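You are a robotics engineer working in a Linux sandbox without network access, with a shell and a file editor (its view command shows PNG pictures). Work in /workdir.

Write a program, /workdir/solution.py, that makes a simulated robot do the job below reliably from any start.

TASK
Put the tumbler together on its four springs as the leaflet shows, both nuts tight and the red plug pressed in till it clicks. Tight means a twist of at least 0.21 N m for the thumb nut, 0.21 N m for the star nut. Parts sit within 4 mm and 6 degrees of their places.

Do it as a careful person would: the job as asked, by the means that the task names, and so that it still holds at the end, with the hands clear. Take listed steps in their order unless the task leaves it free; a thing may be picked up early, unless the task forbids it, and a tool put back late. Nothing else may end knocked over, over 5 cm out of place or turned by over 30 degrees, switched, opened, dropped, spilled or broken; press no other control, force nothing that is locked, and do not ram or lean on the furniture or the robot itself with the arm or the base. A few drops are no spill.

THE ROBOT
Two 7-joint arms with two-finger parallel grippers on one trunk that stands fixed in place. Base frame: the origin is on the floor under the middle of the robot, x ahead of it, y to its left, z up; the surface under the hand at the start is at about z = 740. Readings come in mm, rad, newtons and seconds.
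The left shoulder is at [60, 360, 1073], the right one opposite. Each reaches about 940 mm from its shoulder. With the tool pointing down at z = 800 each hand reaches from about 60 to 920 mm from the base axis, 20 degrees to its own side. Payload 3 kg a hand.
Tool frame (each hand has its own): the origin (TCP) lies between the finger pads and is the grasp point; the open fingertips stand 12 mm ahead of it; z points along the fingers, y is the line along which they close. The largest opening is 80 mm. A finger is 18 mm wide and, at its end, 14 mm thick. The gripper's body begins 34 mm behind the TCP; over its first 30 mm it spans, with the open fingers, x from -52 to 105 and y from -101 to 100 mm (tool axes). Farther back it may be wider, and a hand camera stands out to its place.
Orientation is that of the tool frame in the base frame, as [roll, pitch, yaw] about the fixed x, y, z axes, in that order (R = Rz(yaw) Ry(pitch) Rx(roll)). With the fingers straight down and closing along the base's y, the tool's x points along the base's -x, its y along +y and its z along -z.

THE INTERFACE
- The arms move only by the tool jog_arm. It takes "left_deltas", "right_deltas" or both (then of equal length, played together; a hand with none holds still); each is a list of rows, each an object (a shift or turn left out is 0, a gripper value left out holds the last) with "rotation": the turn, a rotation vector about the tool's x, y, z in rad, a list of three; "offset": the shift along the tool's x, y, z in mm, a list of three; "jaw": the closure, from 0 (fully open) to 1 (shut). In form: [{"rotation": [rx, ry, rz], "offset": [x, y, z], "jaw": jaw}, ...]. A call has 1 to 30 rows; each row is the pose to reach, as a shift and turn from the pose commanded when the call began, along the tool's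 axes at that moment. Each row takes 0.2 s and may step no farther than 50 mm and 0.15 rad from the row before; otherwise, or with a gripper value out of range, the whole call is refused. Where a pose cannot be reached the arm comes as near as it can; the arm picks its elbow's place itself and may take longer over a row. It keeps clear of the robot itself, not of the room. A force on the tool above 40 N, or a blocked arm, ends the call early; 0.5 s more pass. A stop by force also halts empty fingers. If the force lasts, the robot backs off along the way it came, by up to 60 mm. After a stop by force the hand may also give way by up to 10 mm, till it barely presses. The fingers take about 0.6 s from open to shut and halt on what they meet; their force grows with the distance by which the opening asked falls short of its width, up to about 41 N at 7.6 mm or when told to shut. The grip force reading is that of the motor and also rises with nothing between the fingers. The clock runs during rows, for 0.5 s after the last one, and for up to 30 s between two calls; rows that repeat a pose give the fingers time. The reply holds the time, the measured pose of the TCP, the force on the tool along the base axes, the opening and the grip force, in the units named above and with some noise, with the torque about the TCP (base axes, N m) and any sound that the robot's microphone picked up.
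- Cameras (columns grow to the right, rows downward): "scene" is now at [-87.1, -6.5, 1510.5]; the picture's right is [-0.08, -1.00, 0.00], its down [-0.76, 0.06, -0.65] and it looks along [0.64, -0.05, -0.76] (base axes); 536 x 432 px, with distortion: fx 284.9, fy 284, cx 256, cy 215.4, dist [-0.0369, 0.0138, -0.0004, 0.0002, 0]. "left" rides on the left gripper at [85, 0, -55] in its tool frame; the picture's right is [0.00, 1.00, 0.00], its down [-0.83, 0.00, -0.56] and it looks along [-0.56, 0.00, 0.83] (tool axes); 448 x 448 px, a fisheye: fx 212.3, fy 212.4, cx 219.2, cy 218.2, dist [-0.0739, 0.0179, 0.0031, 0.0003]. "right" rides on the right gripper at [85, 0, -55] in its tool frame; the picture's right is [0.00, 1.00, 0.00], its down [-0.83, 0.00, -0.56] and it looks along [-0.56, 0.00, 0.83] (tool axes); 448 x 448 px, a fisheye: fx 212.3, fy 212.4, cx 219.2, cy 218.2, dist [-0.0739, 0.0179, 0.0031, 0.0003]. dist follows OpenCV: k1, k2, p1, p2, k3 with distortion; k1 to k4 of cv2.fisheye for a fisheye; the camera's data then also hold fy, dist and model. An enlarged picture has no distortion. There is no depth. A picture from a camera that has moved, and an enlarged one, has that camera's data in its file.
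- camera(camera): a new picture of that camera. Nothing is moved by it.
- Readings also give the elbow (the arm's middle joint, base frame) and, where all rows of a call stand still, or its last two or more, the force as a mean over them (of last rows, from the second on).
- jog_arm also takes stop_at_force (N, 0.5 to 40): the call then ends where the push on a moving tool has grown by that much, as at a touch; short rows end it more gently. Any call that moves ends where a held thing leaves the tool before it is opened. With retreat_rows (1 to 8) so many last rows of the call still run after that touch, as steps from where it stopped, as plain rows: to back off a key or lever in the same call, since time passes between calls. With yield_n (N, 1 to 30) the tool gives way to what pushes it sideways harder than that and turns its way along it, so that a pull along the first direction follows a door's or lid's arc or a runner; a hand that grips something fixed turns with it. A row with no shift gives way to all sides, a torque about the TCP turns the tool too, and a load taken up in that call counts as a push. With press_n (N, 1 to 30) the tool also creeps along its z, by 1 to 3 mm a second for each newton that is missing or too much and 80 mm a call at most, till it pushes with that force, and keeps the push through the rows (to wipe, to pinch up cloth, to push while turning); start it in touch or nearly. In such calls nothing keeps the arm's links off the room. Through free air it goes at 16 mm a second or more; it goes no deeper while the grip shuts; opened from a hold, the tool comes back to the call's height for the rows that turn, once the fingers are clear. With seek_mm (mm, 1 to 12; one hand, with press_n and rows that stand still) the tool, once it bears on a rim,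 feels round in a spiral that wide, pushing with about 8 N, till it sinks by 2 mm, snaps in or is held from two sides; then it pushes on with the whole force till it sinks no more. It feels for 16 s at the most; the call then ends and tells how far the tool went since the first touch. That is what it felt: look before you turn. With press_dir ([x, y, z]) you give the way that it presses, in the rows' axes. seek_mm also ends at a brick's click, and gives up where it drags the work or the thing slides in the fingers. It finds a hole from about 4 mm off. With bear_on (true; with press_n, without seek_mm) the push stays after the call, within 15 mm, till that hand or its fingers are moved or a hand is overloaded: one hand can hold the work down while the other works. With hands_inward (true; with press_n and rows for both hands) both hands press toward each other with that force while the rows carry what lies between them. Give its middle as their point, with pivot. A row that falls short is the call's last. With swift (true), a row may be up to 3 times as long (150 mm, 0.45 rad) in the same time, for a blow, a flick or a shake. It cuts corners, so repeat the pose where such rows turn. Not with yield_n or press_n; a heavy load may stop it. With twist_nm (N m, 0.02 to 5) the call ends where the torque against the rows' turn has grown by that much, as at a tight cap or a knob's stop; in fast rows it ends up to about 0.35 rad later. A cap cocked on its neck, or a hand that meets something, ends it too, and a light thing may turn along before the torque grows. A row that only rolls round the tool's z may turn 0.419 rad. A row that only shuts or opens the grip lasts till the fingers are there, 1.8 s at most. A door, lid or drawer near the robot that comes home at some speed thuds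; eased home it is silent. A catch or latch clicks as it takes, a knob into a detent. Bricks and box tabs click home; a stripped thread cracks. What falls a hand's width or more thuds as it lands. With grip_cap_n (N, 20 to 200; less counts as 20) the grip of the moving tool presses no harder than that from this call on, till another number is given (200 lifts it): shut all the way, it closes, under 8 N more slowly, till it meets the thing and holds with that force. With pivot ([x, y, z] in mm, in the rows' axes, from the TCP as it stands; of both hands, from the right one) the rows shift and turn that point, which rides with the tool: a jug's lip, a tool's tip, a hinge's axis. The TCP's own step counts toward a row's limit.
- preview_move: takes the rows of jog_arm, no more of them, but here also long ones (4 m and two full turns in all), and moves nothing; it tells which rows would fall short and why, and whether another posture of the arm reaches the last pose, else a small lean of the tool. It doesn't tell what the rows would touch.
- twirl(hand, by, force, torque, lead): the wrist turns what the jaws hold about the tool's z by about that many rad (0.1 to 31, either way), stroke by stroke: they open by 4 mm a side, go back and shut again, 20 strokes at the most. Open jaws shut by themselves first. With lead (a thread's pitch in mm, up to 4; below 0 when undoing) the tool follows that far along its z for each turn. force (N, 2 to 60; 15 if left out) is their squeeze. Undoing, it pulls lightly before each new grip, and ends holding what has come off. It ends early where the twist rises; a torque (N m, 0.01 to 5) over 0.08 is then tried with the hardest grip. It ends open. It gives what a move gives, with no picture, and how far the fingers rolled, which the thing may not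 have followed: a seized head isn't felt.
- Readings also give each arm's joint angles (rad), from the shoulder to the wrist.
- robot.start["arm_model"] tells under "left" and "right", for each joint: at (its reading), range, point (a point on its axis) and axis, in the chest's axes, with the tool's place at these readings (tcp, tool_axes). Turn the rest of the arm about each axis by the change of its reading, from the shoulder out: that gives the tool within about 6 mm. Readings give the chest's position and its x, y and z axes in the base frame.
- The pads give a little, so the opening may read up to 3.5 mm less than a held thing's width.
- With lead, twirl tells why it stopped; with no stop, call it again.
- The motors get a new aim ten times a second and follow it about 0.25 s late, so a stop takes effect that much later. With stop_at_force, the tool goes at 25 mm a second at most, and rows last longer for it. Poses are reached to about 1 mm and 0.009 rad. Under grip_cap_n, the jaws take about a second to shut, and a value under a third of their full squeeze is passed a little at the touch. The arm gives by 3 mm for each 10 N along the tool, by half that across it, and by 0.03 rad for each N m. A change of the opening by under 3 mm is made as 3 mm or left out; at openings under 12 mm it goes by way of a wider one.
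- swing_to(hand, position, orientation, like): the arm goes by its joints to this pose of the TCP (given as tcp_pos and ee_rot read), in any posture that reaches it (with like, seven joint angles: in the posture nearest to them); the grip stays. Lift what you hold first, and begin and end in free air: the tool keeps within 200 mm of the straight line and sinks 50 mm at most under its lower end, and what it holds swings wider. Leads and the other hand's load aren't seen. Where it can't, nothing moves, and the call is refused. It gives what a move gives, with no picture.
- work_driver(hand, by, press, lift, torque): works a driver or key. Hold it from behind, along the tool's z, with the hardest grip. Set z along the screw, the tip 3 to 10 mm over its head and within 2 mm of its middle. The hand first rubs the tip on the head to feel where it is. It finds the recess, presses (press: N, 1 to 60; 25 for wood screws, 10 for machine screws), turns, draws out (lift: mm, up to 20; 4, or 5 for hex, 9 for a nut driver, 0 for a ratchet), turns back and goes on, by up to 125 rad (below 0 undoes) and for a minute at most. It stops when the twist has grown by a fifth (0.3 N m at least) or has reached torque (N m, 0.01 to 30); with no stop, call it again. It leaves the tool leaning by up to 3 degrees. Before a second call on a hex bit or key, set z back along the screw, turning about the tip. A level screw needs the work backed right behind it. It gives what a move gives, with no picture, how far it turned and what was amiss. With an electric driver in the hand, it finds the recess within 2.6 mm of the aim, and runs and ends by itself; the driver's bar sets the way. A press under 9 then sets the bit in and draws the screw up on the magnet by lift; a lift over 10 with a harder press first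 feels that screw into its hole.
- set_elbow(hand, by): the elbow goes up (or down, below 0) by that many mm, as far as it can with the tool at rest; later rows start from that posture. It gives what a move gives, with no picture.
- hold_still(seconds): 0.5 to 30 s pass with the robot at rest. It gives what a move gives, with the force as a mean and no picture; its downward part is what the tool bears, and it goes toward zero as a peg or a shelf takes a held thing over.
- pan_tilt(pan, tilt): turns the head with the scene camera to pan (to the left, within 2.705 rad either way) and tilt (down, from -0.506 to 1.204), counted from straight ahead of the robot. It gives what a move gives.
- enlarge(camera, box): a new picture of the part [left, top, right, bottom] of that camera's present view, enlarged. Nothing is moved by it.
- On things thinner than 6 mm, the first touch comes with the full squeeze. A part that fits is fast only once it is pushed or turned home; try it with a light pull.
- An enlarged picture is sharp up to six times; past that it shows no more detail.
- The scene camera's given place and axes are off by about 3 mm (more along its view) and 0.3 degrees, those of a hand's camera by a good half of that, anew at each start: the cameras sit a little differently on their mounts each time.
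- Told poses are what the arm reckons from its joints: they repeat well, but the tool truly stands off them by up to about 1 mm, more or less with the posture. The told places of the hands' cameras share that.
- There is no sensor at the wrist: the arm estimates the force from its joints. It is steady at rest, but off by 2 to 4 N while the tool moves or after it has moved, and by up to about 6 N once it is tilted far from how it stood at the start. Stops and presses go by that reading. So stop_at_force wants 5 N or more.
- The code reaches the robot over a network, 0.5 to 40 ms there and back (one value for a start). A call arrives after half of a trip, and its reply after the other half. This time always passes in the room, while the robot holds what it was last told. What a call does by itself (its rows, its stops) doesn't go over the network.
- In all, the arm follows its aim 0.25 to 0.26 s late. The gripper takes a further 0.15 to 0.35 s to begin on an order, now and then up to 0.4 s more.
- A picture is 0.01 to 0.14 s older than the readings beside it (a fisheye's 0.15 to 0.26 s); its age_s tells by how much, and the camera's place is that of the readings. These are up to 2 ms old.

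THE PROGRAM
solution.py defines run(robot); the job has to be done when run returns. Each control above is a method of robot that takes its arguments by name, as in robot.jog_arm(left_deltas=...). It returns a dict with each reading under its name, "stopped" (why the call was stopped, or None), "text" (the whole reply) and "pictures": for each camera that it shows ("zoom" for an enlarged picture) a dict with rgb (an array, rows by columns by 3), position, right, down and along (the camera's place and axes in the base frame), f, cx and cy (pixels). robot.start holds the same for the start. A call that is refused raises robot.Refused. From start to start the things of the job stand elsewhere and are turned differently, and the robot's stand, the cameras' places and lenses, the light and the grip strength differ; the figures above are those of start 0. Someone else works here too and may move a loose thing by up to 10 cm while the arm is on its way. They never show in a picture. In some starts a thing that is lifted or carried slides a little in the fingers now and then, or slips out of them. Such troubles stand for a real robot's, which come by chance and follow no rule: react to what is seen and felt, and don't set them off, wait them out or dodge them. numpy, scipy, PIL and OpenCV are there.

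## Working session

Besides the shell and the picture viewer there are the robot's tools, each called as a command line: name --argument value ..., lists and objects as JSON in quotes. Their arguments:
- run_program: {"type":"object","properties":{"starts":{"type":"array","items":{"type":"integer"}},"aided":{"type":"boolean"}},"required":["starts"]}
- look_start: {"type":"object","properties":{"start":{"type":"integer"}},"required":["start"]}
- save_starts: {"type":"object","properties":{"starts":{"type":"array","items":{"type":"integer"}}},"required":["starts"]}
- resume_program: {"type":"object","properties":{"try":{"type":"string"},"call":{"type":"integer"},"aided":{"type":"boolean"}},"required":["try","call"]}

Start 0 reads:
clock: 0.0
left_tcp_pos: [572.5, 199.8, 1016.8]
left_ee_rot: [3.142, 0.0, -3.141]
left_force: [0.0, 0.0, 0.0]
left_torque: [0.0, 0.0, 0.0]
left_finger_gap: 80.0
left_grip_force: 0.0
left_joint angles: [0.211, 0.03, 0.093, 2.182, -0.003, 0.932, 0.305]
left_elbow: [148.1, 333.0, 1387.1]
right_tcp_pos: [553.3, -313.6, 1043.4]
right_ee_rot: [-3.142, 0.0, 3.142]
right_force: [0.0, 0.0, 0.0]
right_torque: [0.0, 0.0, 0.0]
right_finger_gap: 80.0
right_grip_force: 0.0
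right_joint angles: [0.037, -0.124, 0.056, 2.288, 0.009, 0.977, 0.087]
right_elbow: [103.0, -354.0, 1396.9]
chest position: [0.1, 0.0, 1073.1]
chest axes: [[1.0, 0.0, 0.0], [0.0, 1.0, 0.0], [0.0, 0.0, 1.0]]
head pan, tilt: [-0.084, 0.867]
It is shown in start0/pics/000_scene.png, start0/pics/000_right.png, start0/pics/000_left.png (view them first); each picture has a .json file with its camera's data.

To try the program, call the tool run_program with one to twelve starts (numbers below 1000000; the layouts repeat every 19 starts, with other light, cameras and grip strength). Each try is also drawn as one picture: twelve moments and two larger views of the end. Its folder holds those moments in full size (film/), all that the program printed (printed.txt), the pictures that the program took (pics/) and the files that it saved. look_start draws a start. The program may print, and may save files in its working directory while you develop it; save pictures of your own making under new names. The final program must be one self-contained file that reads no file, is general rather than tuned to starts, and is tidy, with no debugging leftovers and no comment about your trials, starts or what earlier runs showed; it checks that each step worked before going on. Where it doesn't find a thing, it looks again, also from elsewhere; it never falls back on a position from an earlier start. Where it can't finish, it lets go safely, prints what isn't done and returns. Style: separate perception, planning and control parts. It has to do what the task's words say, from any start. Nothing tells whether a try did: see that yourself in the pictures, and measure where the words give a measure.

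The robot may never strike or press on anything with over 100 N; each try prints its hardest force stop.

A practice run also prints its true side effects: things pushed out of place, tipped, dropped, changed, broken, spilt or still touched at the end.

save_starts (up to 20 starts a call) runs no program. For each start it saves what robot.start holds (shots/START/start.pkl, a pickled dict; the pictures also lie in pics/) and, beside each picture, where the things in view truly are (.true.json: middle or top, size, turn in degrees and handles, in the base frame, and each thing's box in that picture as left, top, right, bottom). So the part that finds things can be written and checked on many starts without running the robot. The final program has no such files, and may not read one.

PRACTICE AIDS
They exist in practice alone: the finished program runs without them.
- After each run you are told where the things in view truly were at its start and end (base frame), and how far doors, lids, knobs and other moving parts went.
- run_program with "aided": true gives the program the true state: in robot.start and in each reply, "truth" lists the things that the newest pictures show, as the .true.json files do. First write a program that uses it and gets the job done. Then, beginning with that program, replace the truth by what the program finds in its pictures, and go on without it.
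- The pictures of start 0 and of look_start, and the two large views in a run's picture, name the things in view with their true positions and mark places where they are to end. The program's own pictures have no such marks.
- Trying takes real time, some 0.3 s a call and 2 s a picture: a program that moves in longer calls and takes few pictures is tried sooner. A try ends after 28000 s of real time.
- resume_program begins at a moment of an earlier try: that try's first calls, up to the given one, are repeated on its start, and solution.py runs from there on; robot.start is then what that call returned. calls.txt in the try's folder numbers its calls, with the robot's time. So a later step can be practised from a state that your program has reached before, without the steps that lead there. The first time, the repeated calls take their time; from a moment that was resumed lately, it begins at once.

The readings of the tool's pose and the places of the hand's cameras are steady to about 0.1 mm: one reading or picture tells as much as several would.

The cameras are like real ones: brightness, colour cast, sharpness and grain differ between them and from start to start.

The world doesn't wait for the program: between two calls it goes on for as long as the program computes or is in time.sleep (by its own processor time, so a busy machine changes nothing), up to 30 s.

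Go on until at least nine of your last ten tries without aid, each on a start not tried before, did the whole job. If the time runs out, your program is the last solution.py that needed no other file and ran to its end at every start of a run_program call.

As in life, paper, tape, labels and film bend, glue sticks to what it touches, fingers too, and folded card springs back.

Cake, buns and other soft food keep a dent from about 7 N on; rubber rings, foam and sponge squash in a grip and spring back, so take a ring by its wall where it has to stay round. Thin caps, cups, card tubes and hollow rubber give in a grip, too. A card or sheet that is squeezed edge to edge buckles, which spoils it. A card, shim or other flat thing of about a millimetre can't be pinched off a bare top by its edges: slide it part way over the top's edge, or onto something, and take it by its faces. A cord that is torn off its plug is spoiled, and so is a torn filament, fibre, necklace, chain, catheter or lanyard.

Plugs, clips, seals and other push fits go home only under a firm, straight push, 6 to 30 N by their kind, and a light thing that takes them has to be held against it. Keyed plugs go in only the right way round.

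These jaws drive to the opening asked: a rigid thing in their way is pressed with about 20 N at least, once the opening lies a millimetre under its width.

```bash
cd /workdir; ls -laR . | head -50; cat start0/pics/*.json; nproc; free -g; python3 -c "import cv2, numpy, scipy; print(cv2.__version__, numpy.__version__, scipy.__version__)"; pip list 2>/dev/null
```

```text
.:
total 16
drwxr-xr-x  4 agent agent 4096 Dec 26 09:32 .
drwxr-xr-x 22 root  root  4096 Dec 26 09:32 ..
drwxr-xr-x  2 agent agent 4096 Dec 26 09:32 pics
drwxr-xr-x  3 agent agent 4096 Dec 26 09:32 start0

./pics:
total 8
drwxr-xr-x 2 agent agent 4096 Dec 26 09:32 .
drwxr-xr-x 4 agent agent 4096 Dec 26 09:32 ..

./start0:
total 12
drwxr-xr-x 3 agent agent 4096 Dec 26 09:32 .
drwxr-xr-x 4 agent agent 4096 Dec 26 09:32 ..
drwxr-xr-x 2 agent agent 4096 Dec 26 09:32 pics

./start0/pics:
total 888
drwxr-xr-x 2 agent agent   4096 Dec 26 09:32 .
drwxr-xr-x 3 agent agent   4096 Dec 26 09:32 ..
-rw-r--r-- 1 agent agent    267 Jan  1  1970 000_left.json
-rw-r--r-- 1 agent agent 303919 Jan  1  1970 000_left.png
-rw-r--r-- 1 agent agent    270 Jan  1  1970 000_right.json
-rw-r--r-- 1 agent agent 272491 Jan  1  1970 000_right.png
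-rw-r--r-- 1 agent agent    273 Jan  1  1970 000_scene.json
-rw-r--r-- 1 agent agent 305719 Jan  1  1970 000_scene.png
{"position": [487.8, 199.6, 1071.8], "right": [-0.0006, 1.0, 0.0003], "down": [0.8272, 0.0003, 0.562], "along": [0.562, 0.0006, -0.8272], "f": 212.3, "cx": 219.2, "cy": 218.2, "fy": 212.4, "dist": [-0.0739, 0.0179, 0.0031, 0.0003], "model": "fisheye", "age_s": 0.176}{"position": [467.5, -313.3, 1097.9], "right": [-0.0013, 1.0, 0.0002], "down": [0.8269, 0.0009, 0.5623], "along": [0.5623, 0.0009, -0.8269], "f": 212.3, "cx": 219.2, "cy": 218.2, "fy": 212.4, "dist": [-0.0739, 0.0179, 0.0031, 0.0003], "model": "fisheye", "age_s": 0.248}{"position": [-87.1, -6.5, 1510.5], "right": [-0.084, -0.9965, 0.0], "down": [-0.7604, 0.0641, -0.6463], "along": [0.644, -0.0543, -0.7631], "f": 284.9, "cx": 256.0, "cy": 215.4, "fy": 284.0, "dist": [-0.0369, 0.0138, -0.0004, 0.0002, 0], "model": "radial", "age_s": 0.016}2
               total        used        free      shared  buff/cache   available
Mem:               3           0           3           0           0           3
Swap:              0           0           0
4.12.0 2.3.5 1.16.1
```

View /workdir/start0/pics/000_scene.png

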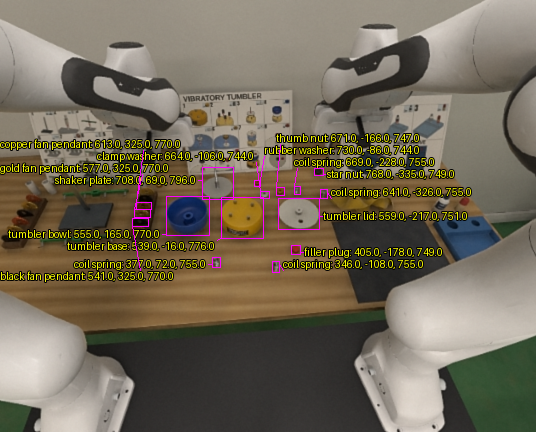

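View /workdir/start0/pics/000_left.png

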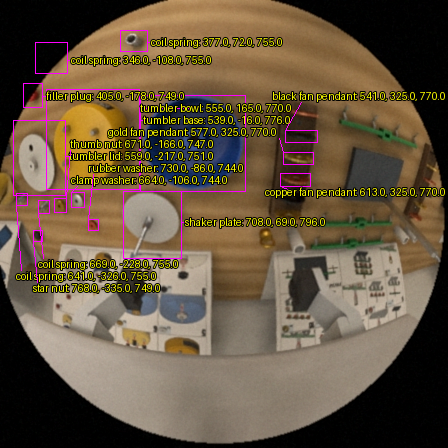

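View /workdir/start0/pics/000_right.png

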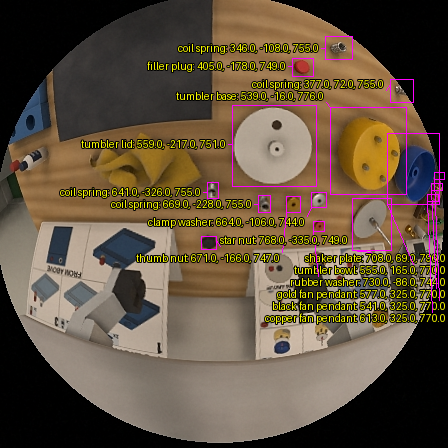

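save_starts --starts '[0,1,2,3,4,5,6,7,8,9,10,11,12,13,14,15,16,17,18]'

```text
shots/0: start.pkl, pics/000_scene.true.json, pics/000_right.true.json, pics/000_left.true.json
shots/1: start.pkl, pics/000_scene.true.json, pics/000_right.true.json, pics/000_left.true.json
shots/2: start.pkl, pics/000_scene.true.json, pics/000_right.true.json, pics/000_left.true.json
shots/3: start.pkl, pics/000_scene.true.json, pics/000_right.true.json, pics/000_left.true.json
shots/4: start.pkl, pics/000_scene.true.json, pics/000_right.true.json, pics/000_left.true.json
shots/5: start.pkl, pics/000_scene.true.json, pics/000_right.true.json, pics/000_left.true.json
shots/6: start.pkl, pics/000_scene.true.json, pics/000_right.true.json, pics/000_left.true.json
shots/7: start.pkl, pics/000_scene.true.json, pics/000_right.true.json, pics/000_left.true.json
shots/8: start.pkl, pics/000_scene.true.json, pics/000_right.true.json, pics/000_left.true.json
shots/9: start.pkl, pics/000_scene.true.json, pics/000_right.true.json, pics/000_left.true.json
shots/10: start.pkl, pics/000_scene.true.json, pics/000_right.true.json, pics/000_left.true.json
shots/11: start.pkl, pics/000_scene.true.json, pics/000_right.true.json, pics/000_left.true.json
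shots/12: start.pkl, pics/000_scene.true.json, pics/000_right.true.json, pics/000_left.true.json
shots/13: start.pkl, pics/000_scene.true.json, pics/000_right.true.json, pics/000_left.true.json
shots/14: start.pkl, pics/000_scene.true.json, pics/000_right.true.json, pics/000_left.true.json
shots/15: start.pkl, pics/000_scene.true.json, pics/000_right.true.json, pics/000_left.true.json
shots/16: start.pkl, pics/000_scene.true.json, pics/000_right.true.json, pics/000_left.true.json
shots/17: start.pkl, pics/000_scene.true.json, pics/000_right.true.json, pics/000_left.true.json
shots/18: start.pkl, pics/000_scene.true.json, pics/000_right.true.json, pics/000_left.true.json
```

```bash
cd /workdir; ls -R shots | head -30; cat shots/0/pics/*scene.true.json; python3 -c "
import pickle
d=pickle.load(open('shots/0/start.pkl','rb'))
for k,v in d.items():
    if k=='pictures':
        for c,p in v.items(): print(c,{a:(b if a!='rgb' else b.shape) for a,b in p.items()})
    else: print(k,':',v)
"
```

```text
shots:
0
1
10
11
12
13
14
15
16
17
18
2
3
4
5
6
7
8
9

shots/0:
pics
start.pkl

shots/0/pics:
000_left.json
000_left.png
000_left.true.json
000_right.json
{"time_s": 0.0, "things": [{"name": "tumbler base", "centre": [539.0, -16.0, 776.0], "size": [140.0, 140.0, 73.0], "yaw": -107.0, "tilt": 0, "foot_top_z": [740.0, 813.0], "box": [221, 197, 263, 238]}, {"name": "coil spring", "centre": [377.0, 72.0, 755.0], "size": [20.0, 20.0, 30.0], "yaw": 113.0, "tilt": 0, "foot_top_z": [740.0, 770.0], "box": [212, 257, 220, 267]}, {"name": "coil spring", "centre": [346.0, -108.0, 755.0], "size": [20.0, 20.0, 30.0], "yaw": 156.0, "tilt": 0, "foot_top_z": [740.0, 770.0], "box": [272, 261, 279, 272]}, {"name": "coil spring", "centre": [669.0, -228.0, 755.0], "size": [20.0, 20.0, 30.0], "yaw":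 125.0, "tilt": 0, "foot_top_z": [740.0, 770.0], "box": [294, 186, 300, 194]}, {"name": "coil spring", "centre": [641.0, -326.0, 755.0], "size": [20.0, 20.0, 30.0], "yaw": -132.0, "tilt": 0, "foot_top_z": [740.0, 770.0], "box": [320, 189, 327, 198]}, {"name": "shaker plate", "centre": [708.0, 69.0, 796.0], "size": [116.0, 116.0, 112.0], "yaw": -100.0, "tilt": 0, "foot_top_z": [740.0, 852.0], "box": [202, 167, 233, 199]}, {"name": "tumbler bowl", "centre": [555.0, 165.0, 770.0], "size": [137.0, 137.0, 60.0], "yaw": -90.0, "tilt": 0, "foot_top_z": [740.0, 800.0], "box": [166, 196, 209, 235]}, {"name": "clamp washer", "centre": [664.0, -106.0, 744.0], "size": [32.0, 32.0, 9.0], "yaw": -64.0, "tilt": 0, "foot_top_z": [740.0, 749.0], "box": [260, 191, 269, 198]}, {"name": "tumbler lid", "centre": [559.0, -217.0, 751.0], "size": [141.0, 141.0, 23.0], "yaw": 179.0, "tilt": 0, "foot_top_z": [740.0, 763.0], "box": [278, 198, 319, 229]}, {"name": "rubber washer", "centre": [730.0, -86.0, 744.0], "size": [24.0, 24.0, 8.0], "yaw": -168.0, "tilt": 0, "foot_top_z": [740.0, 748.0], "box": [254, 180, 260, 186]}, {"name": "thumb nut", "centre": [671.0, -166.0, 747.0], "size": [30.0, 30.0, 14.0], "yaw": 42.0, "tilt": 0, "foot_top_z": [740.0, 754.0], "box": [276, 187, 284, 195]}, {"name": "star nut", "centre": [768.0, -335.0, 749.0], "size": [32.0, 32.0, 19.0], "yaw": -111.0, "tilt": 0, "foot_top_z": [740.0, 759.0], "box": [314, 168, 323, 175]}, {"name": "filler plug", "centre": [405.0, -178.0, 749.0], "size": [25.0, 25.0, 18.0], "yaw": 134.0, "tilt": 0, "foot_top_z": [740.0, 758.0], "box": [291, 245, 300, 254]}, {"name": "gold fan pendant", "centre": [577.0, 325.0, 770.0], "size": [50.0, 3.0, 49.0], "yaw": -90.0, "tilt": 0, "foot_top_z": [746.0, 795.0], "box": [134, 209, 150, 217]}, {"name":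 "black fan pendant", "centre": [541.0, 325.0, 770.0], "size": [50.0, 3.0, 49.0], "yaw": -90.0, "tilt": 0, "foot_top_z": [746.0, 795.0], "box": [132, 218, 148, 226]}, {"name": "copper fan pendant", "centre": [613.0, 325.0, 770.0], "size": [50.0, 3.0, 49.0], "yaw": -90.0, "tilt": 0, "foot_top_z": [746.0, 795.0], "box": [136, 202, 151, 209]}]}stopped : None
text : clock: 0.0
left_tcp_pos: [572.5, 199.8, 1016.8]
left_ee_rot: [3.142, 0.0, -3.141]
left_force: [0.0, 0.0, 0.0]
left_torque: [0.0, 0.0, 0.0]
left_finger_gap: 80.0
left_grip_force: 0.0
left_joint angles: [0.211, 0.03, 0.093, 2.182, -0.003, 0.932, 0.305]
left_elbow: [148.1, 333.0, 1387.1]
right_tcp_pos: [553.3, -313.6, 1043.4]
right_ee_rot: [-3.142, 0.0, 3.142]
right_force: [0.0, 0.0, 0.0]
right_torque: [0.0, 0.0, 0.0]
right_finger_gap: 80.0
right_grip_force: 0.0
right_joint angles: [0.037, -0.124, 0.056, 2.288, 0.009, 0.977, 0.087]
right_elbow: [103.0, -354.0, 1396.9]
chest position: [0.1, 0.0, 1073.1]
chest axes: [[1.0, 0.0, 0.0], [0.0, 1.0, 0.0], [0.0, 0.0, 1.0]]
head pan, tilt: [-0.084, 0.867]
clock : 0.0
left_tcp_pos : [572.5, 199.8, 1016.8]
left_ee_rot : [3.142, 0.0, -3.141]
left_force : [0.0, 0.0, 0.0]
left_torque : [0.0, 0.0, 0.0]
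left_finger_gap : 80.0
left_grip_force : 0.0
left_joint angles : [0.211, 0.03, 0.093, 2.182, -0.003, 0.932, 0.305]
left_elbow : [148.1, 333.0, 1387.1]
right_tcp_pos : [553.3, -313.6, 1043.4]
right_ee_rot : [-3.142, 0.0, 3.142]
right_force : [0.0, 0.0, 0.0]
right_torque : [0.0, 0.0, 0.0]
right_finger_gap : 80.0
right_grip_force : 0.0
right_joint angles : [0.037, -0.124, 0.056, 2.288, 0.009, 0.977, 0.087]
right_elbow : [103.0, -354.0, 1396.9]
chest position : [0.1, 0.0, 1073.1]
chest axes : [[1.0, 0.0, 0.0], [0.0, 1.0, 0.0], [0.0, 0.0, 1.0]]
head pan, tilt : [-0.084, 0.867]
scene {'position': array([ -87.1,   -6.5, 1510.5]), 'right': array([-0.084 , -0.9965,  0.    ]), 'down': array([-0.7604,  0.0641, -0.6463]), 'along': array([ 0.644 , -0.0543, -0.7631]), 'f': 284.9, 'cx': 256.0, 'cy': 215.4, 'fy': 284.0, 'dist': array([-0.0369,  0.0138, -0.0004,  0.0002,  0.    ]), 'model': 'radial', 'age_s': 0.016, 'rgb': (432, 536, 3)}
right {'position': array([ 467.5, -313.3, 1097.9]), 'right': array([-1.3e-03,  1.0e+00,  2.0e-04]), 'down': array([0.8269, 0.0009, 0.5623]), 'along': array([ 0.5623,  0.0009, -0.8269]), 'f': 212.3, 'cx': 219.2, 'cy': 218.2, 'fy': 212.4, 'dist': array([-0.0739,  0.0179,  0.0031,  0.0003]), 'model': 'fisheye', 'age_s': 0.248, 'rgb': (448, 448, 3)}
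left {'position': array([ 487.8,  199.6, 1071.8]), 'right': array([-6.e-04,  1.e+00,  3.e-04]), 'down': array([8.272e-01, 3.000e-04, 5.620e-01]), 'along': array([ 5.620e-01,  6.000e-04, -8.272e-01]), 'f': 212.3, 'cx': 219.2, 'cy': 218.2, 'fy': 212.4, 'dist': array([-0.0739,  0.0179,  0.0031,  0.0003]), 'model': 'fisheye', 'age_s': 0.176, 'rgb': (448, 448, 3)}
arm_model : {'left': {'at': [0.21188, 0.0288, 0.0918, 2.18114, -0.00297, 0.93183, 0.30526], 'range': [[-2.86234, 2.86234], [-1.72788, 1.72788], [-2.86234, 2.86234], [0.10472, 3.03687], [-2.86234, 2.86234], [-0.57596, 3.12414], [-3.64774, 2.07694]], 'point': [[60.0, 360.0, 0.0], [60.0, 360.0, 0.0], [68.9, 358.1, 315.9], [147.6, 333.4, 313.5], [488.5, 226.2, 150.7], [488.5, 226.2, 150.7], [572.5, 199.7, 43.7]], 'axis': [[0.0, 0.0, -1.0], [0.2102, 0.9776, 0.0], [-0.0282, 0.0061, -0.9996], [0.2989, 0.9543, -0.0026], [-0.7655, 0.2414, 0.5965], [0.3006, 0.9538, -0.0003], [0.0001, 0.0002, 1.0]], 'slides': [False, False, False, False, False, False, False], 'tcp': [572.5, 199.7, -56.3], 'tool_axes': [[-1.0, 0.0, 0.0001], [0.0, 1.0, -0.0002], [-0.0001, -0.0002, -1.0]]}, 'right': {'at': [0.03613, -0.12305, 0.05655, 2.2876, 0.0082, 0.97651, 0.08727], 'range': [[-2.86234, 2.86234], [-1.72788, 1.72788], [-2.86234, 2.86234], [0.10472, 3.03687], [-2.86234, 2.86234], [-0.57596, 3.12414], [-3.64774, 2.07694]], 'point': [[60.0, -360.0, 0.0], [60.0, -360.0, 0.0], [21.2, -361.4, 313.6], [102.8, -353.8, 323.7], [465.7, -321.3, 177.2], [465.7, -321.3, 177.2], [553.4, -313.6, 70.2]], 'axis': [[0.0, 0.0, 1.0], [-0.0361, 0.9993, 0.0], [-0.1227, -0.0044, 0.9924], [-0.0921, 0.9957, -0.0069], [0.8256, 0.0724, -0.5596], [-0.0875, 0.9962, -0.0002], [0.0004, -0.0002, -1.0]], 'slides': [False, False, False, False, False, False, False], 'tcp': [553.5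, -313.6, -29.8], 'tool_axes': [[-1.0, -0.0004, -0.0004], [-0.0004, 1.0, -0.0002], [0.0004, -0.0002, -1.0]]}}
```

```bash
cd /workdir; cat > solution.py <<'EOF'
import numpy as np
def run(robot):
    print([m for m in dir(robot) if not m.startswith('_')])
    r=robot.enlarge(camera='scene', box=[175,85,300,185])
    print(r['text']); print({a:(b if a!='rgb' else b.shape) for a,b in r['pictures']['zoom'].items()})
    for b in ([178,88,240,135],[235,88,297,135],[178,130,240,180],[235,130,297,180],[160,160,340,280],[195,160,270,240],[250,160,330,235]):
        r=robot.enlarge(camera='scene', box=b)
    print(robot.start.get('truth'))
EOF
python3 - <<'EOF'
import json
for s in range(19):
    d=json.load(open(f'/workdir/shots/{s}/pics/000_scene.true.json'))
    print(s)
    for t in d['things']:
        print('   ',t['name'],t['centre'],t['size'],t['yaw'],t['tilt'],t['foot_top_z'], {k:v for k,v in t.items() if k not in ('name','centre','size','yaw','tilt','foot_top_z','box')})
EOF
```

```text
0
    tumbler base [539.0, -16.0, 776.0] [140.0, 140.0, 73.0] -107.0 0 [740.0, 813.0] {}
    coil spring [377.0, 72.0, 755.0] [20.0, 20.0, 30.0] 113.0 0 [740.0, 770.0] {}
    coil spring [346.0, -108.0, 755.0] [20.0, 20.0, 30.0] 156.0 0 [740.0, 770.0] {}
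    coil spring [669.0, -228.0, 755.0] [20.0, 20.0, 30.0] 125.0 0 [740.0, 770.0] {}
    coil spring [641.0, -326.0, 755.0] [20.0, 20.0, 30.0] -132.0 0 [740.0, 770.0] {}
    shaker plate [708.0, 69.0, 796.0] [116.0, 116.0, 112.0] -100.0 0 [740.0, 852.0] {}
    tumbler bowl [555.0, 165.0, 770.0] [137.0, 137.0, 60.0] -90.0 0 [740.0, 800.0] {}
    clamp washer [664.0, -106.0, 744.0] [32.0, 32.0, 9.0] -64.0 0 [740.0, 749.0] {}
    tumbler lid [559.0, -217.0, 751.0] [141.0, 141.0, 23.0] 179.0 0 [740.0, 763.0] {}
    rubber washer [730.0, -86.0, 744.0] [24.0, 24.0, 8.0] -168.0 0 [740.0, 748.0] {}
    thumb nut [671.0, -166.0, 747.0] [30.0, 30.0, 14.0] 42.0 0 [740.0, 754.0] {}
    star nut [768.0, -335.0, 749.0] [32.0, 32.0, 19.0] -111.0 0 [740.0, 759.0] {}
    filler plug [405.0, -178.0, 749.0] [25.0, 25.0, 18.0] 134.0 0 [740.0, 758.0] {}
    gold fan pendant [577.0, 325.0, 770.0] [50.0, 3.0, 49.0] -90.0 0 [746.0, 795.0] {}
    black fan pendant [541.0, 325.0, 770.0] [50.0, 3.0, 49.0] -90.0 0 [746.0, 795.0] {}
    copper fan pendant [613.0, 325.0, 770.0] [50.0, 3.0, 49.0] -90.0 0 [746.0, 795.0] {}
1
    tumbler base [629.0, -15.0, 776.0] [140.0, 140.0, 73.0] 5.0 0 [740.0, 813.0] {}
    coil spring [701.0, -129.0, 755.0] [20.0, 20.0, 30.0] -19.0 0 [740.0, 770.0] {}
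    coil spring [753.0, -59.0, 755.0] [20.0, 20.0, 30.0] -151.0 0 [740.0, 770.0] {}
    coil spring [753.0, 9.0, 755.0] [20.0, 20.0, 30.0] -33.0 0 [740.0, 770.0] {}
    coil spring [724.0, -299.0, 755.0] [20.0, 20.0, 30.0] -88.0 0 [740.0, 770.0] {}
    shaker plate [711.0, 166.0, 796.0] [116.0, 116.0, 112.0] -98.0 0 [740.0, 852.0] {}
    tumbler bowl [389.0, 43.0, 770.0] [137.0, 137.0, 60.0] 99.0 0 [740.0, 800.0] {}
    clamp washer [600.0, -140.0, 744.0] [32.0, 32.0, 9.0] 7.0 0 [740.0, 749.0] {}
    tumbler lid [452.0, -211.0, 751.0] [141.0, 141.0, 23.0] 55.0 0 [740.0, 763.0] {}
    rubber washer [896.0, -277.0, 744.0] [24.0, 24.0, 8.0] -27.0 0 [740.0, 748.0] {}
    thumb nut [724.0, -188.0, 747.0] [30.0, 30.0, 14.0] -67.0 0 [740.0, 754.0] {}
    star nut [634.0, -248.0, 749.0] [32.0, 32.0, 19.0] 50.0 0 [740.0, 759.0] {}
    filler plug [366.0, -79.0, 749.0] [25.0, 25.0, 18.0] -21.0 0 [740.0, 758.0] {}Traceback (most recent call last):
  File "<stdin>", line 6, in <module>
KeyError: 'size'
```

run_program --starts '[0]' --aided true

```text
start 0: the program ran to its end; ended at 0 s after 8 calls; force stops 0; side effects: none; picture: runs/002_start0/film.png
truly, at the start (base frame, mm): tumbler base middle [539.0, -16.0, 776.0], turned -107.0 degrees; coil spring middle [377.0, 72.0, 755.0], turned 113.0 degrees; coil spring middle [346.0, -108.0, 755.0], turned 156.0 degrees; coil spring middle [669.0, -228.0, 755.0], turned 125.0 degrees; coil spring middle [641.0, -326.0, 755.0], turned -132.0 degrees; shaker plate middle [708.0, 69.0, 796.0], turned -100.0 degrees; tumbler bowl middle [555.0, 165.0, 770.0], turned -90.0 degrees; clamp washer middle [664.0, -106.0, 744.0], turned -64.0 degrees; tumbler lid middle [559.0, -217.0, 751.0], turned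 179.0 degrees; rubber washer middle [730.0, -86.0, 744.0], turned -168.0 degrees; thumb nut middle [671.0, -166.0, 747.0], turned 42.0 degrees; star nut middle [768.0, -335.0, 749.0], turned -111.0 degrees; filler plug middle [405.0, -178.0, 749.0], turned 134.0 degrees; gold fan pendant middle [577.0, 325.0, 770.0], turned -90.0 degrees; black fan pendant middle [541.0, 325.0, 770.0], turned -90.0 degrees; copper fan pendant middle [613.0, 325.0, 770.0], turned -90.0 degrees
truly, at the end (base frame, mm): tumbler base middle [539.0, -16.0, 776.0], turned -107.0 degrees; coil spring middle [377.0, 72.0, 755.0], turned 113.0 degrees; coil spring middle [346.0, -108.0, 755.0], turned 156.0 degrees; coil spring middle [669.0, -228.0, 755.0], turned 125.0 degrees; coil spring middle [641.0, -326.0, 755.0], turned -132.0 degrees; shaker plate middle [708.0, 69.0, 796.0], turned -100.0 degrees; tumbler bowl middle [555.0, 165.0, 770.0], turned -90.0 degrees; clamp washer middle [664.0, -106.0, 744.0], turned -64.0 degrees; tumbler lid middle [559.0, -217.0, 751.0], turned 179.0 degrees; rubber washer middle [730.0, -86.0, 744.0], turned -168.0 degrees; thumb nut middle [671.0, -166.0, 747.0], turned 42.0 degrees; star nut middle [768.0, -335.0, 749.0], turned -111.0 degrees; filler plug middle [405.0, -178.0, 749.0], turned 134.0 degrees; gold fan pendant middle [577.0, 325.0, 770.0], turned -90.0 degrees; black fan pendant middle [541.0, 325.0, 770.0], turned -90.0 degrees; copper fan pendant middle [613.0, 325.0, 770.0], turned -90.0 degrees
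right': array([-0.084 , -0.9965,  0.    ]), 'down': array([-0.7604,  0.0641, -0.6463]), 'along': array([ 0.644 , -0.0543, -0.7631]), 'f': 1210.8, 'cx': 347.4, 'cy': 562.1, 'age_s': 0.022, 'rgb': (434, 536, 3)}
[{'name': 'tumbler base', 'centre': [539.0, -16.0, 776.0], 'size': [140.0, 140.0, 73.0], 'yaw': -107.0, 'tilt': 0, 'foot_top_z': [740.0, 813.0]}, {'name': 'coil spring', 'centre': [377.0, 72.0, 755.0], 'size': [20.0, 20.0, 30.0], 'yaw': 113.0, 'tilt': 0, 'foot_top_z': [740.0, 770.0]}, {'name': 'coil spring', 'centre': [346.0, -108.0, 755.0], 'size': [20.0, 20.0, 30.0], 'yaw': 156.0, 'tilt': 0, 'foot_top_z': [740.0, 770.0]}, {'name': 'coil spring', 'centre': [669.0, -228.0, 755.0], 'size': [20.0, 20.0, 30.0], 'yaw': 125.0, 'tilt': 0, 'foot_top_z': [740.0, 770.0]}, {'name': 'coil spring', 'centre': [641.0, -326.0, 755.0], 'size': [20.0, 20.0, 30.0], 'yaw': -132.0, 'tilt': 0, 'foot_top_z': [740.0, 770.0]}, {'name': 'shaker plate', 'centre': [708.0, 69.0, 796.0], 'size': [116.0, 116.0, 112.0], 'yaw': -100.0, 'tilt': 0, 'foot_top_z': [740.0, 852.0]}, {'name': 'tumbler bowl', 'centre': [555.0, 165.0, 770.0], 'size': [137.0, 137.0, 60.0], 'yaw': -90.0, 'tilt': 0, 'foot_top_z': [740.0, 800.0]}, {'name': 'clamp washer', 'centre': [664.0, -106.0, 744.0], 'size': [32.0, 32.0, 9.0], 'yaw': -64.0, 'tilt': 0, 'foot_top_z': [740.0, 749.0]}, {'name': 'tumbler lid', 'centre': [559.0, -217.0, 751.0], 'size': [141.0, 141.0, 23.0], 'yaw': 179.0, 'tilt': 0, 'foot_top_z': [740.0, 763.0]}, {'name': 'rubber washer', 'centre': [730.0, -86.0, 744.0], 'size': [24.0, 24.0, 8.0], 'yaw': -168.0, 'tilt': 0, 'foot_top_z': [740.0, 748.0]}, {'name': 'thumb nut', 'centre': [671.0, -166.0, 747.0], 'size': [30.0, 30.0, 14.0], 'yaw': 42.0, 'tilt': 0, 'foot_top_z': [740.0, 754.0]}, {'name': 'star nut',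 'centre': [768.0, -335.0, 749.0], 'size': [32.0, 32.0, 19.0], 'yaw': -111.0, 'tilt': 0, 'foot_top_z': [740.0, 759.0]}, {'name': 'filler plug', 'centre': [405.0, -178.0, 749.0], 'size': [25.0, 25.0, 18.0], 'yaw': 134.0, 'tilt': 0, 'foot_top_z': [740.0, 758.0]}, {'name': 'gold fan pendant', 'centre': [577.0, 325.0, 770.0], 'size': [50.0, 3.0, 49.0], 'yaw': -90.0, 'tilt': 0, 'foot_top_z': [746.0, 795.0]}, {'name': 'black fan pendant', 'centre': [541.0, 325.0, 770.0], 'size': [50.0, 3.0, 49.0], 'yaw': -90.0, 'tilt': 0, 'foot_top_z': [746.0, 795.0]}, {'name': 'copper fan pendant', 'centre': [613.0, 325.0, 770.0], 'size': [50.0, 3.0, 49.0], 'yaw': -90.0, 'tilt': 0, 'foot_top_z': [746.0, 795.0]}]
```

```bash
cd /workdir; ls -R runs/002_start0; cat runs/002_start0/printed.txt | cut -c1-600; cat runs/002_start0/calls.txt; python3 - <<'EOF'
import json
for s in range(19):
    d=json.load(open(f'/workdir/shots/{s}/pics/000_scene.true.json'))
    print(s, '; '.join(f"{t['name'].replace('tumbler ','').replace('coil ','')} {[int(v) for v in t.get('centre',t.get('top',[]))][:2]}"+(f" {t['yaw']:.0f}" if t['name'] in('tumbler base','shaker plate','tumbler bowl','tumbler lid') else '')+(f" TILT{t.get('tilt')}" if t.get('tilt') else '') for t in d['things']))
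sizes={}
for s in range(19):
    d=json.load(open(f'/workdir/shots/{s}/pics/000_scene.true.json'))
    for t in d['things']:
        sizes.setdefault(t['name'],set()).add((tuple(t.get('size',[])),tuple(t.get('foot_top_z',[]))))
for k,v in sizes.items(): print(k,v)
EOF
```

```text
runs/002_start0:
calls.txt
film
film.png
pics
printed.txt
solution.py

runs/002_start0/film:
00_0s.png
01_0s.png
02_0s.png
03_0s.png
04_0s.png
05_0s.png
06_0s.png
07_0s.png
08_0s.png
09_0s.png
10_0s.png
11_0s.png

runs/002_start0/pics:
000_left.json
000_left.png
000_right.json
000_right.png
000_scene.json
000_scene.png
001_zoom.json
001_zoom.png
002_zoom.json
002_zoom.png
003_zoom.json
003_zoom.png
004_zoom.json
004_zoom.png
005_zoom.json
005_zoom.png
006_zoom.json
006_zoom.png
007_zoom.json
007_zoom.png
008_zoom.json
008_zoom.png
['Refused', 'start']
4.25 times; it has an f, cx and cy of its own
{'position': array([ -87.1,   -6.5, 1510.5]), 'right': array([-0.084 , -0.9965,  0.    ]), 'down': array([-0.7604,  0.0641, -0.6463]), 'along': array([ 0.644 , -0.0543, -0.7631]), 'f': 1210.8, 'cx': 347.4, 'cy': 562.1, 'age_s': 0.022, 'rgb': (434, 536, 3)}
[{'name': 'tumbler base', 'centre': [539.0, -16.0, 776.0], 'size': [140.0, 140.0, 73.0], 'yaw': -107.0, 'tilt': 0, 'foot_top_z': [740.0, 813.0]}, {'name': 'coil spring', 'centre': [377.0, 72.0, 755.0], 'size': [20.0, 20.0, 30.0], 'yaw': 113.0, 'tilt': 0, 'foot_top_z': [740.0, 770.0]}, {'name': 'coil spring', 'centre': [346.0, -108.0, 755.0], 'size': [20.0, 20.0, 30.0], 'yaw': 156.0, 'tilt': 0, 'foot_top_z': [740.0, 770.0]}, {'name': 'coil spring', 'centre': [669.0, -228.0, 755.0], 'size': [20.0, 20.0, 30.0], 'yaw': 125.0, 'tilt': 0, 'foot_top_z': [740.0, 770.0]}, {'name': 'coil spring', 'centr
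1 0.0 s enlarge
2 0.1 s enlarge
3 0.1 s enlarge
4 0.1 s enlarge
5 0.1 s enlarge
6 0.2 s enlarge
7 0.2 s enlarge
8 0.2 s enlarge
0 base [539, -16] -107; spring [377, 72]; spring [346, -108]; spring [669, -228]; spring [641, -326]; shaker plate [708, 69] -100; bowl [555, 165] -90; clamp washer [664, -106]; lid [559, -217] 179; rubber washer [730, -86]; thumb nut [671, -166]; star nut [768, -335]; filler plug [405, -178]; gold fan pendant [577, 325]; black fan pendant [541, 325]; copper fan pendant [613, 325]
1 base [629, -15] 5; spring [701, -129]; spring [753, -59]; spring [753, 9]; spring [724, -299]; shaker plate [711, 166] -98; bowl [389, 43] 99; clamp washer [600, -140]; lid [452, -211] 55; rubber washer [896, -277]; thumb nut [724, -188]; star nut [634, -248]; filler plug [366, -79]; cloth [596, -467]; copper fan pendant [505, 325]; black fan pendant [541, 325]
2 base [734, 64] -78; spring [532, 112]; spring [780, -67]; spring [854, 81]; spring [616, 103]; shaker plate [792, 300] 87; bowl [616, 263] -35; clamp washer [528, -96]; lid [655, -115] -90; rubber washer [823, -183]; thumb nut [832, -69]; star nut [770, -248]; filler plug [474, 129]; cloth [696, -367]; copper fan pendant [605, 425]; black fan pendant [641, 425]
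3 base [690, 25] -90; spring [554, 99]; spring [842, -135]; spring [765, -336]; spring [854, 78]; shaker plate [802, 195] -86; bowl [602, 237] -171; clamp washer [788, -87]; lid [638, -151] -81; rubber washer [834, -182]; thumb nut [837, 25]; star nut [765, -214]; filler plug [449, -81]; cloth [696, -417]; copper fan pendant [605, 375]; black fan pendant [641, 375]
4 base [612, -7] 87; spring [434, -60]; spring [535, -120]; spring [662, -119]; spring [762, -32]; shaker plate [715, 153] -87; bowl [491, 180] -16; clamp washer [716, -170]; lid [581, -249] -175; rubber washer [801, -339]; thumb nut [698, -292]; star nut [847, -279]; filler plug [381, -30]; cloth [596, -467]; black fan pendant [541, 325]; gold fan pendant [577, 325]
5 base [679, 74] -91; spring [846, 16]; spring [462, 177]; spring [488, 57]; spring [793, 49]; shaker plate [800, 228] -87; bowl [655, 265] -90; clamp washer [568, -11]; lid [598, -132] -89; rubber washer [751, -185]; thumb nut [551, 97]; star nut [792, -264]; filler plug [799, -59]; copper fan pendant [605, 425]; cloth [696, -367]; black fan pendant [641, 425]
6 base [576, 53] -88; spring [447, 153]; spring [441, -68]; spring [695, -288]; spring [729, -135]; shaker plate [703, 262] -99; bowl [464, 279] 119; clamp washer [379, 94]; lid [572, -122] -84; rubber washer [718, -187]; thumb nut [759, -76]; star nut [797, -244]; filler plug [450, 93]; cloth [596, -367]; black fan pendant [541, 425]; copper fan pendant [505, 425]
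7 base [555, 89] -101; spring [672, 89]; spring [393, 82]; spring [765, -175]; spring [730, 98]; shaker plate [716, 285] 80; bowl [519, 284] -69; clamp washer [560, -187]; lid [436, -101] 76; rubber washer [654, -83]; thumb nut [694, 31]; star nut [727, -87]; filler plug [656, -30]; black fan pendant [541, 425]; gold fan pendant [577, 425]; copper fan pendant [505, 425]
8 base [590, 25] -90; spring [600, -210]; spring [395, -11]; spring [761, 11]; spring [460, -11]; shaker plate [725, 200] -90; bowl [566, 218] -82; clamp washer [706, -21]; lid [483, -184] -96; rubber washer [458, 83]; thumb nut [742, -155]; star nut [765, 100]; filler plug [374, 33]; copper fan pendant [505, 375]; black fan pendant [541, 375]; gold fan pendant [577, 375]
9 base [590, -75] -90; spring [720, -76]; spring [705, -20]; spring [489, -130]; spring [708, -271]; shaker plate [707, 104] -85; bowl [479, 131] 154; clamp washer [745, -215]; lid [375, -257] -106; rubber washer [556, -243]; thumb nut [615, -256]; star nut [801, -423]; filler plug [759, -359]; copper fan pendant [505, 275]; black fan pendant [541, 275]; gold fan pendant [577, 275]
10 base [640, -75] -90; spring [529, -27]; spring [791, -270]; spring [796, -216]; spring [574, -295]; shaker plate [771, 108] -90; bowl [589, 114] 30; clamp washer [857, -347]; lid [427, -189] -108; rubber washer [586, -251]; thumb nut [798, -49]; star nut [797, -103]; filler plug [624, -193]; cloth [646, -517]; copper fan pendant [555, 275]; black fan pendant [591, 275]
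11 base [685, 36] -96; spring [747, -165]; spring [803, 294]; spring [819, 73]; spring [806, -114]; shaker plate [825, 200] -90; bowl [624, 236] -166; clamp washer [767, -323]; lid [492, -144] -124; rubber washer [697, -74]; thumb nut [624, -125]; star nut [796, -40]; filler plug [796, -176]; copper fan pendant [605, 375]; cloth [696, -417]; black fan pendant [641, 375]
12 base [606, -46] -97; spring [705, 101]; spring [598, 133]; spring [715, -41]; spring [712, -280]; shaker plate [713, 195] -82; bowl [478, 154] 89; clamp washer [779, -369]; lid [539, -216] -90; rubber washer [634, 80]; thumb nut [412, -28]; star nut [685, -216]; filler plug [568, -340]; cloth [596, -467]; copper fan pendant [505, 325]; black fan pendant [541, 325]
13 base [590, 25] -90; spring [609, 221]; spring [732, -103]; spring [599, 168]; spring [689, -108]; shaker plate [712, 237] -99; bowl [462, 205] 175; clamp washer [698, -227]; lid [531, -160] 110; rubber washer [654, -165]; thumb nut [445, 55]; star nut [719, -51]; filler plug [481, -13]; copper fan pendant [505, 375]; black fan pendant [541, 375]; gold fan pendant [577, 375]
14 base [584, -42] -88; spring [463, -15]; spring [652, -152]; spring [401, -83]; spring [747, -75]; shaker plate [704, 167] -109; bowl [442, 172] 153; clamp washer [698, -29]; lid [380, -205] 94; rubber washer [791, -282]; thumb nut [571, -153]; star nut [755, -362]; filler plug [718, -250]; cloth [596, -467]; copper fan pendant [505, 325]; black fan pendant [541, 325]
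15 base [580, -130] -87; spring [713, -157]; spring [588, -29]; spring [693, -261]; spring [756, -121]; shaker plate [715, 40] -94; bowl [464, 73] -74; clamp washer [837, -428]; lid [575, -331] -98; rubber washer [433, -167]; thumb nut [704, -309]; star nut [739, -378]; filler plug [728, -73]; black fan pendant [541, 225]; copper fan pendant [505, 225]; gold fan pendant [577, 225]
16 base [594, -102] 86; spring [550, 76]; spring [633, 200]; spring [705, -221]; spring [691, -278]; shaker plate [709, 59] 171; bowl [430, 111] -67; clamp washer [427, -69]; lid [469, -283] -100; rubber washer [753, -96]; thumb nut [748, -283]; star nut [781, -363]; filler plug [477, -130]; black fan pendant [649, 275]; gold fan pendant [685, 275]; copper fan pendant [613, 275]
17 base [597, -19] -94; spring [763, -194]; spring [598, -158]; spring [377, -94]; spring [725, -19]; shaker plate [642, 155] 170; bowl [367, 131] -109; clamp washer [713, -350]; lid [393, -240] -173; rubber washer [768, -47]; thumb nut [443, -48]; star nut [592, -256]; filler plug [725, -132]; copper fan pendant [613, 325]; gold fan pendant [577, 325]; black fan pendant [649, 325]
18 base [591, 45] 158; spring [685, -88]; spring [727, -97]; spring [748, -14]; spring [565, 221]; shaker plate [680, 254] -79; bowl [457, 270] 3; clamp washer [369, -12]; lid [519, -147] -2; rubber washer [639, -141]; thumb nut [461, -3]; star nut [753, -202]; filler plug [415, 120]; cloth [596, -367]; copper fan pendant [505, 425]; black fan pendant [541, 425]
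tumbler base {((140.0, 140.0, 73.0), (740.0, 813.0))}
coil spring {((20.0, 20.0, 30.0), (740.0, 770.0))}
shaker plate {((116.0, 116.0, 112.0), (740.0, 852.0))}
tumbler bowl {((137.0, 137.0, 60.0), (740.0, 800.0))}
clamp washer {((32.0, 32.0, 9.0), (740.0, 749.0))}
tumbler lid {((141.0, 141.0, 23.0), (740.0, 763.0))}
rubber washer {((24.0, 24.0, 8.0), (740.0, 748.0))}
thumb nut {((30.0, 30.0, 14.0), (740.0, 754.0))}
star nut {((32.0, 32.0, 19.0), (740.0, 759.0))}
filler plug {((25.0, 25.0, 18.0), (740.0, 758.0))}
gold fan pendant {((50.0, 3.0, 49.0), (746.0, 795.0))}
black fan pendant {((50.0, 3.0, 49.0), (746.0, 795.0))}
copper fan pendant {((50.0, 3.0, 49.0), (746.0, 795.0))}
cloth {((), ())}
```

View /workdir/runs/002_start0/pics/001_zoom.png

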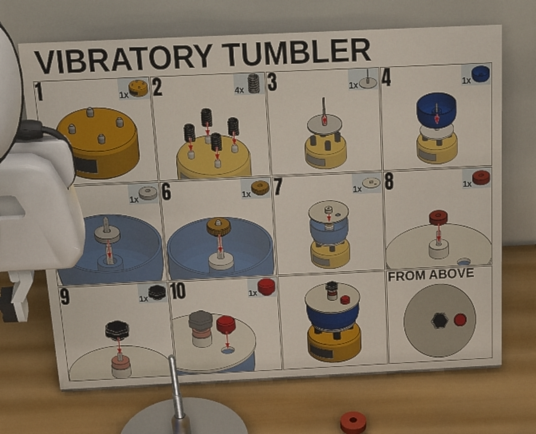

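View /workdir/runs/002_start0/pics/006_zoom.png

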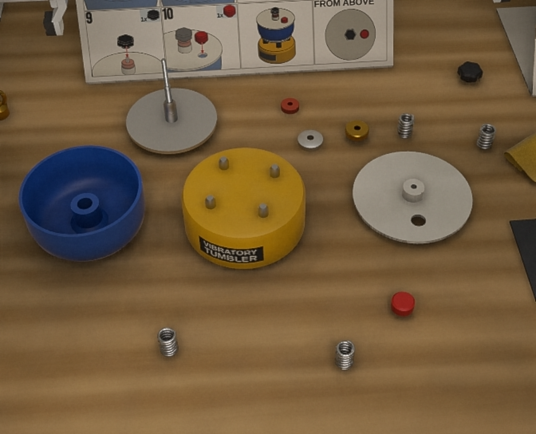

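View /workdir/runs/002_start0/film.png

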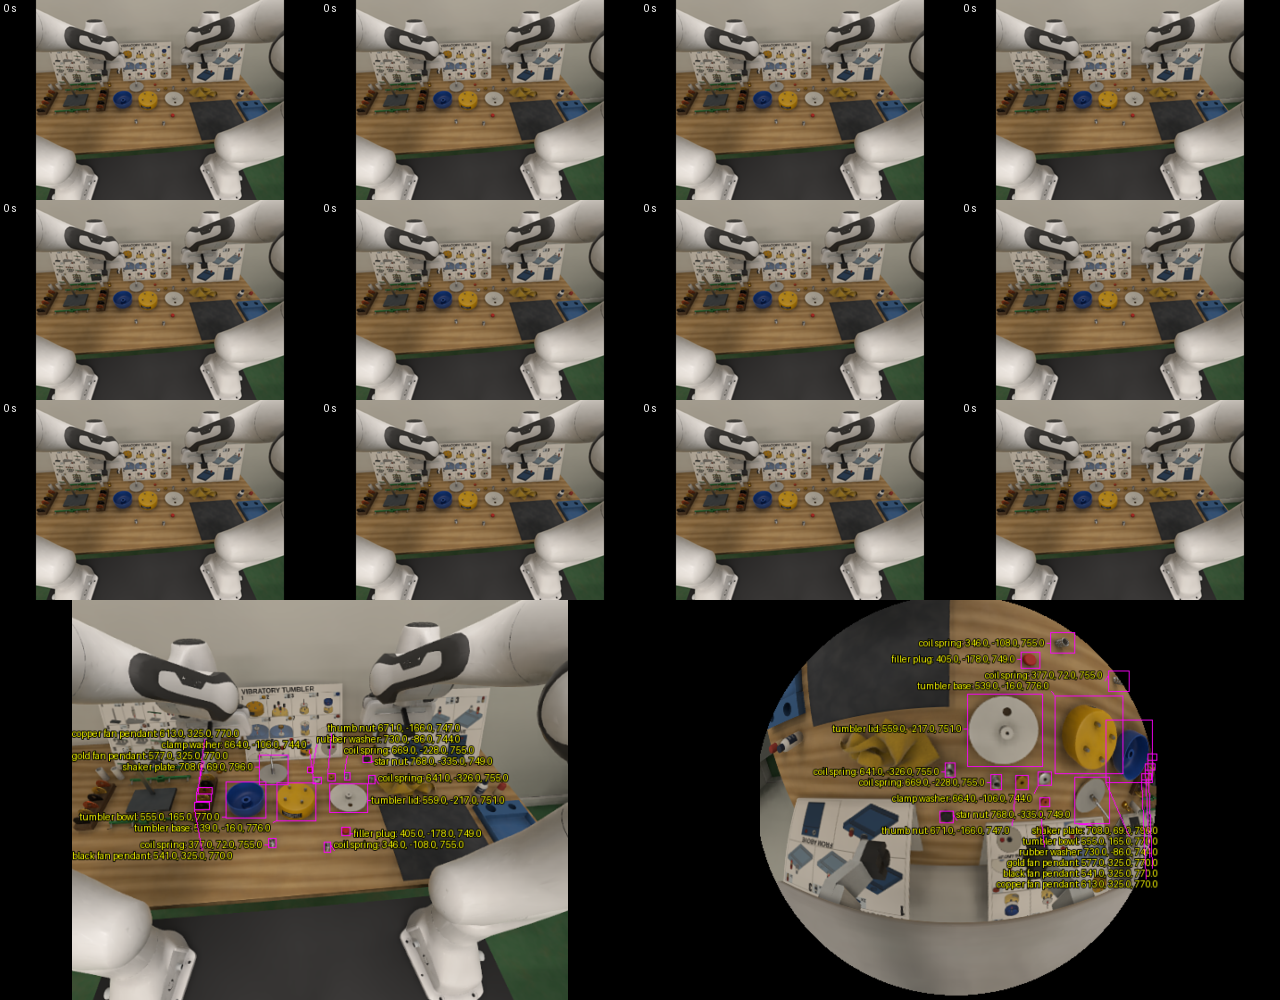

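```bash
cd /workdir; python3 - <<'EOF'
from PIL import Image
ims=[Image.open(f'runs/002_start0/pics/00{i}_zoom.png') for i in (2,3,4,5,7,8)]
print([i.size for i in ims])
W=max(i.size[0] for i in ims);H=max(i.size[1] for i in ims)
o=Image.new('RGB',(2*W,3*H))
for k,i in enumerate(ims): o.paste(i,((k%2)*W,(k//2)*H))
o.save('pics/a.png')
ims=[Image.open(f'shots/{i}/pics/000_scene.png') for i in range(1,19)]
o=Image.new('RGB',(3*536,3*300))
for k,i in enumerate(ims[:9]): o.paste(i.crop((0,40,536,340)),((k%3)*536,(k//3)*300))
o.save('pics/b.png')
for k,i in enumerate(ims[9:]): o.paste(i.crop((0,40,536,340)),((k%3)*536,(k//3)*300))
o.save('pics/c.png')
EOF
```

```text
[(536, 434), (536, 434), (536, 434), (536, 434), (536, 434), (536, 434)]
```

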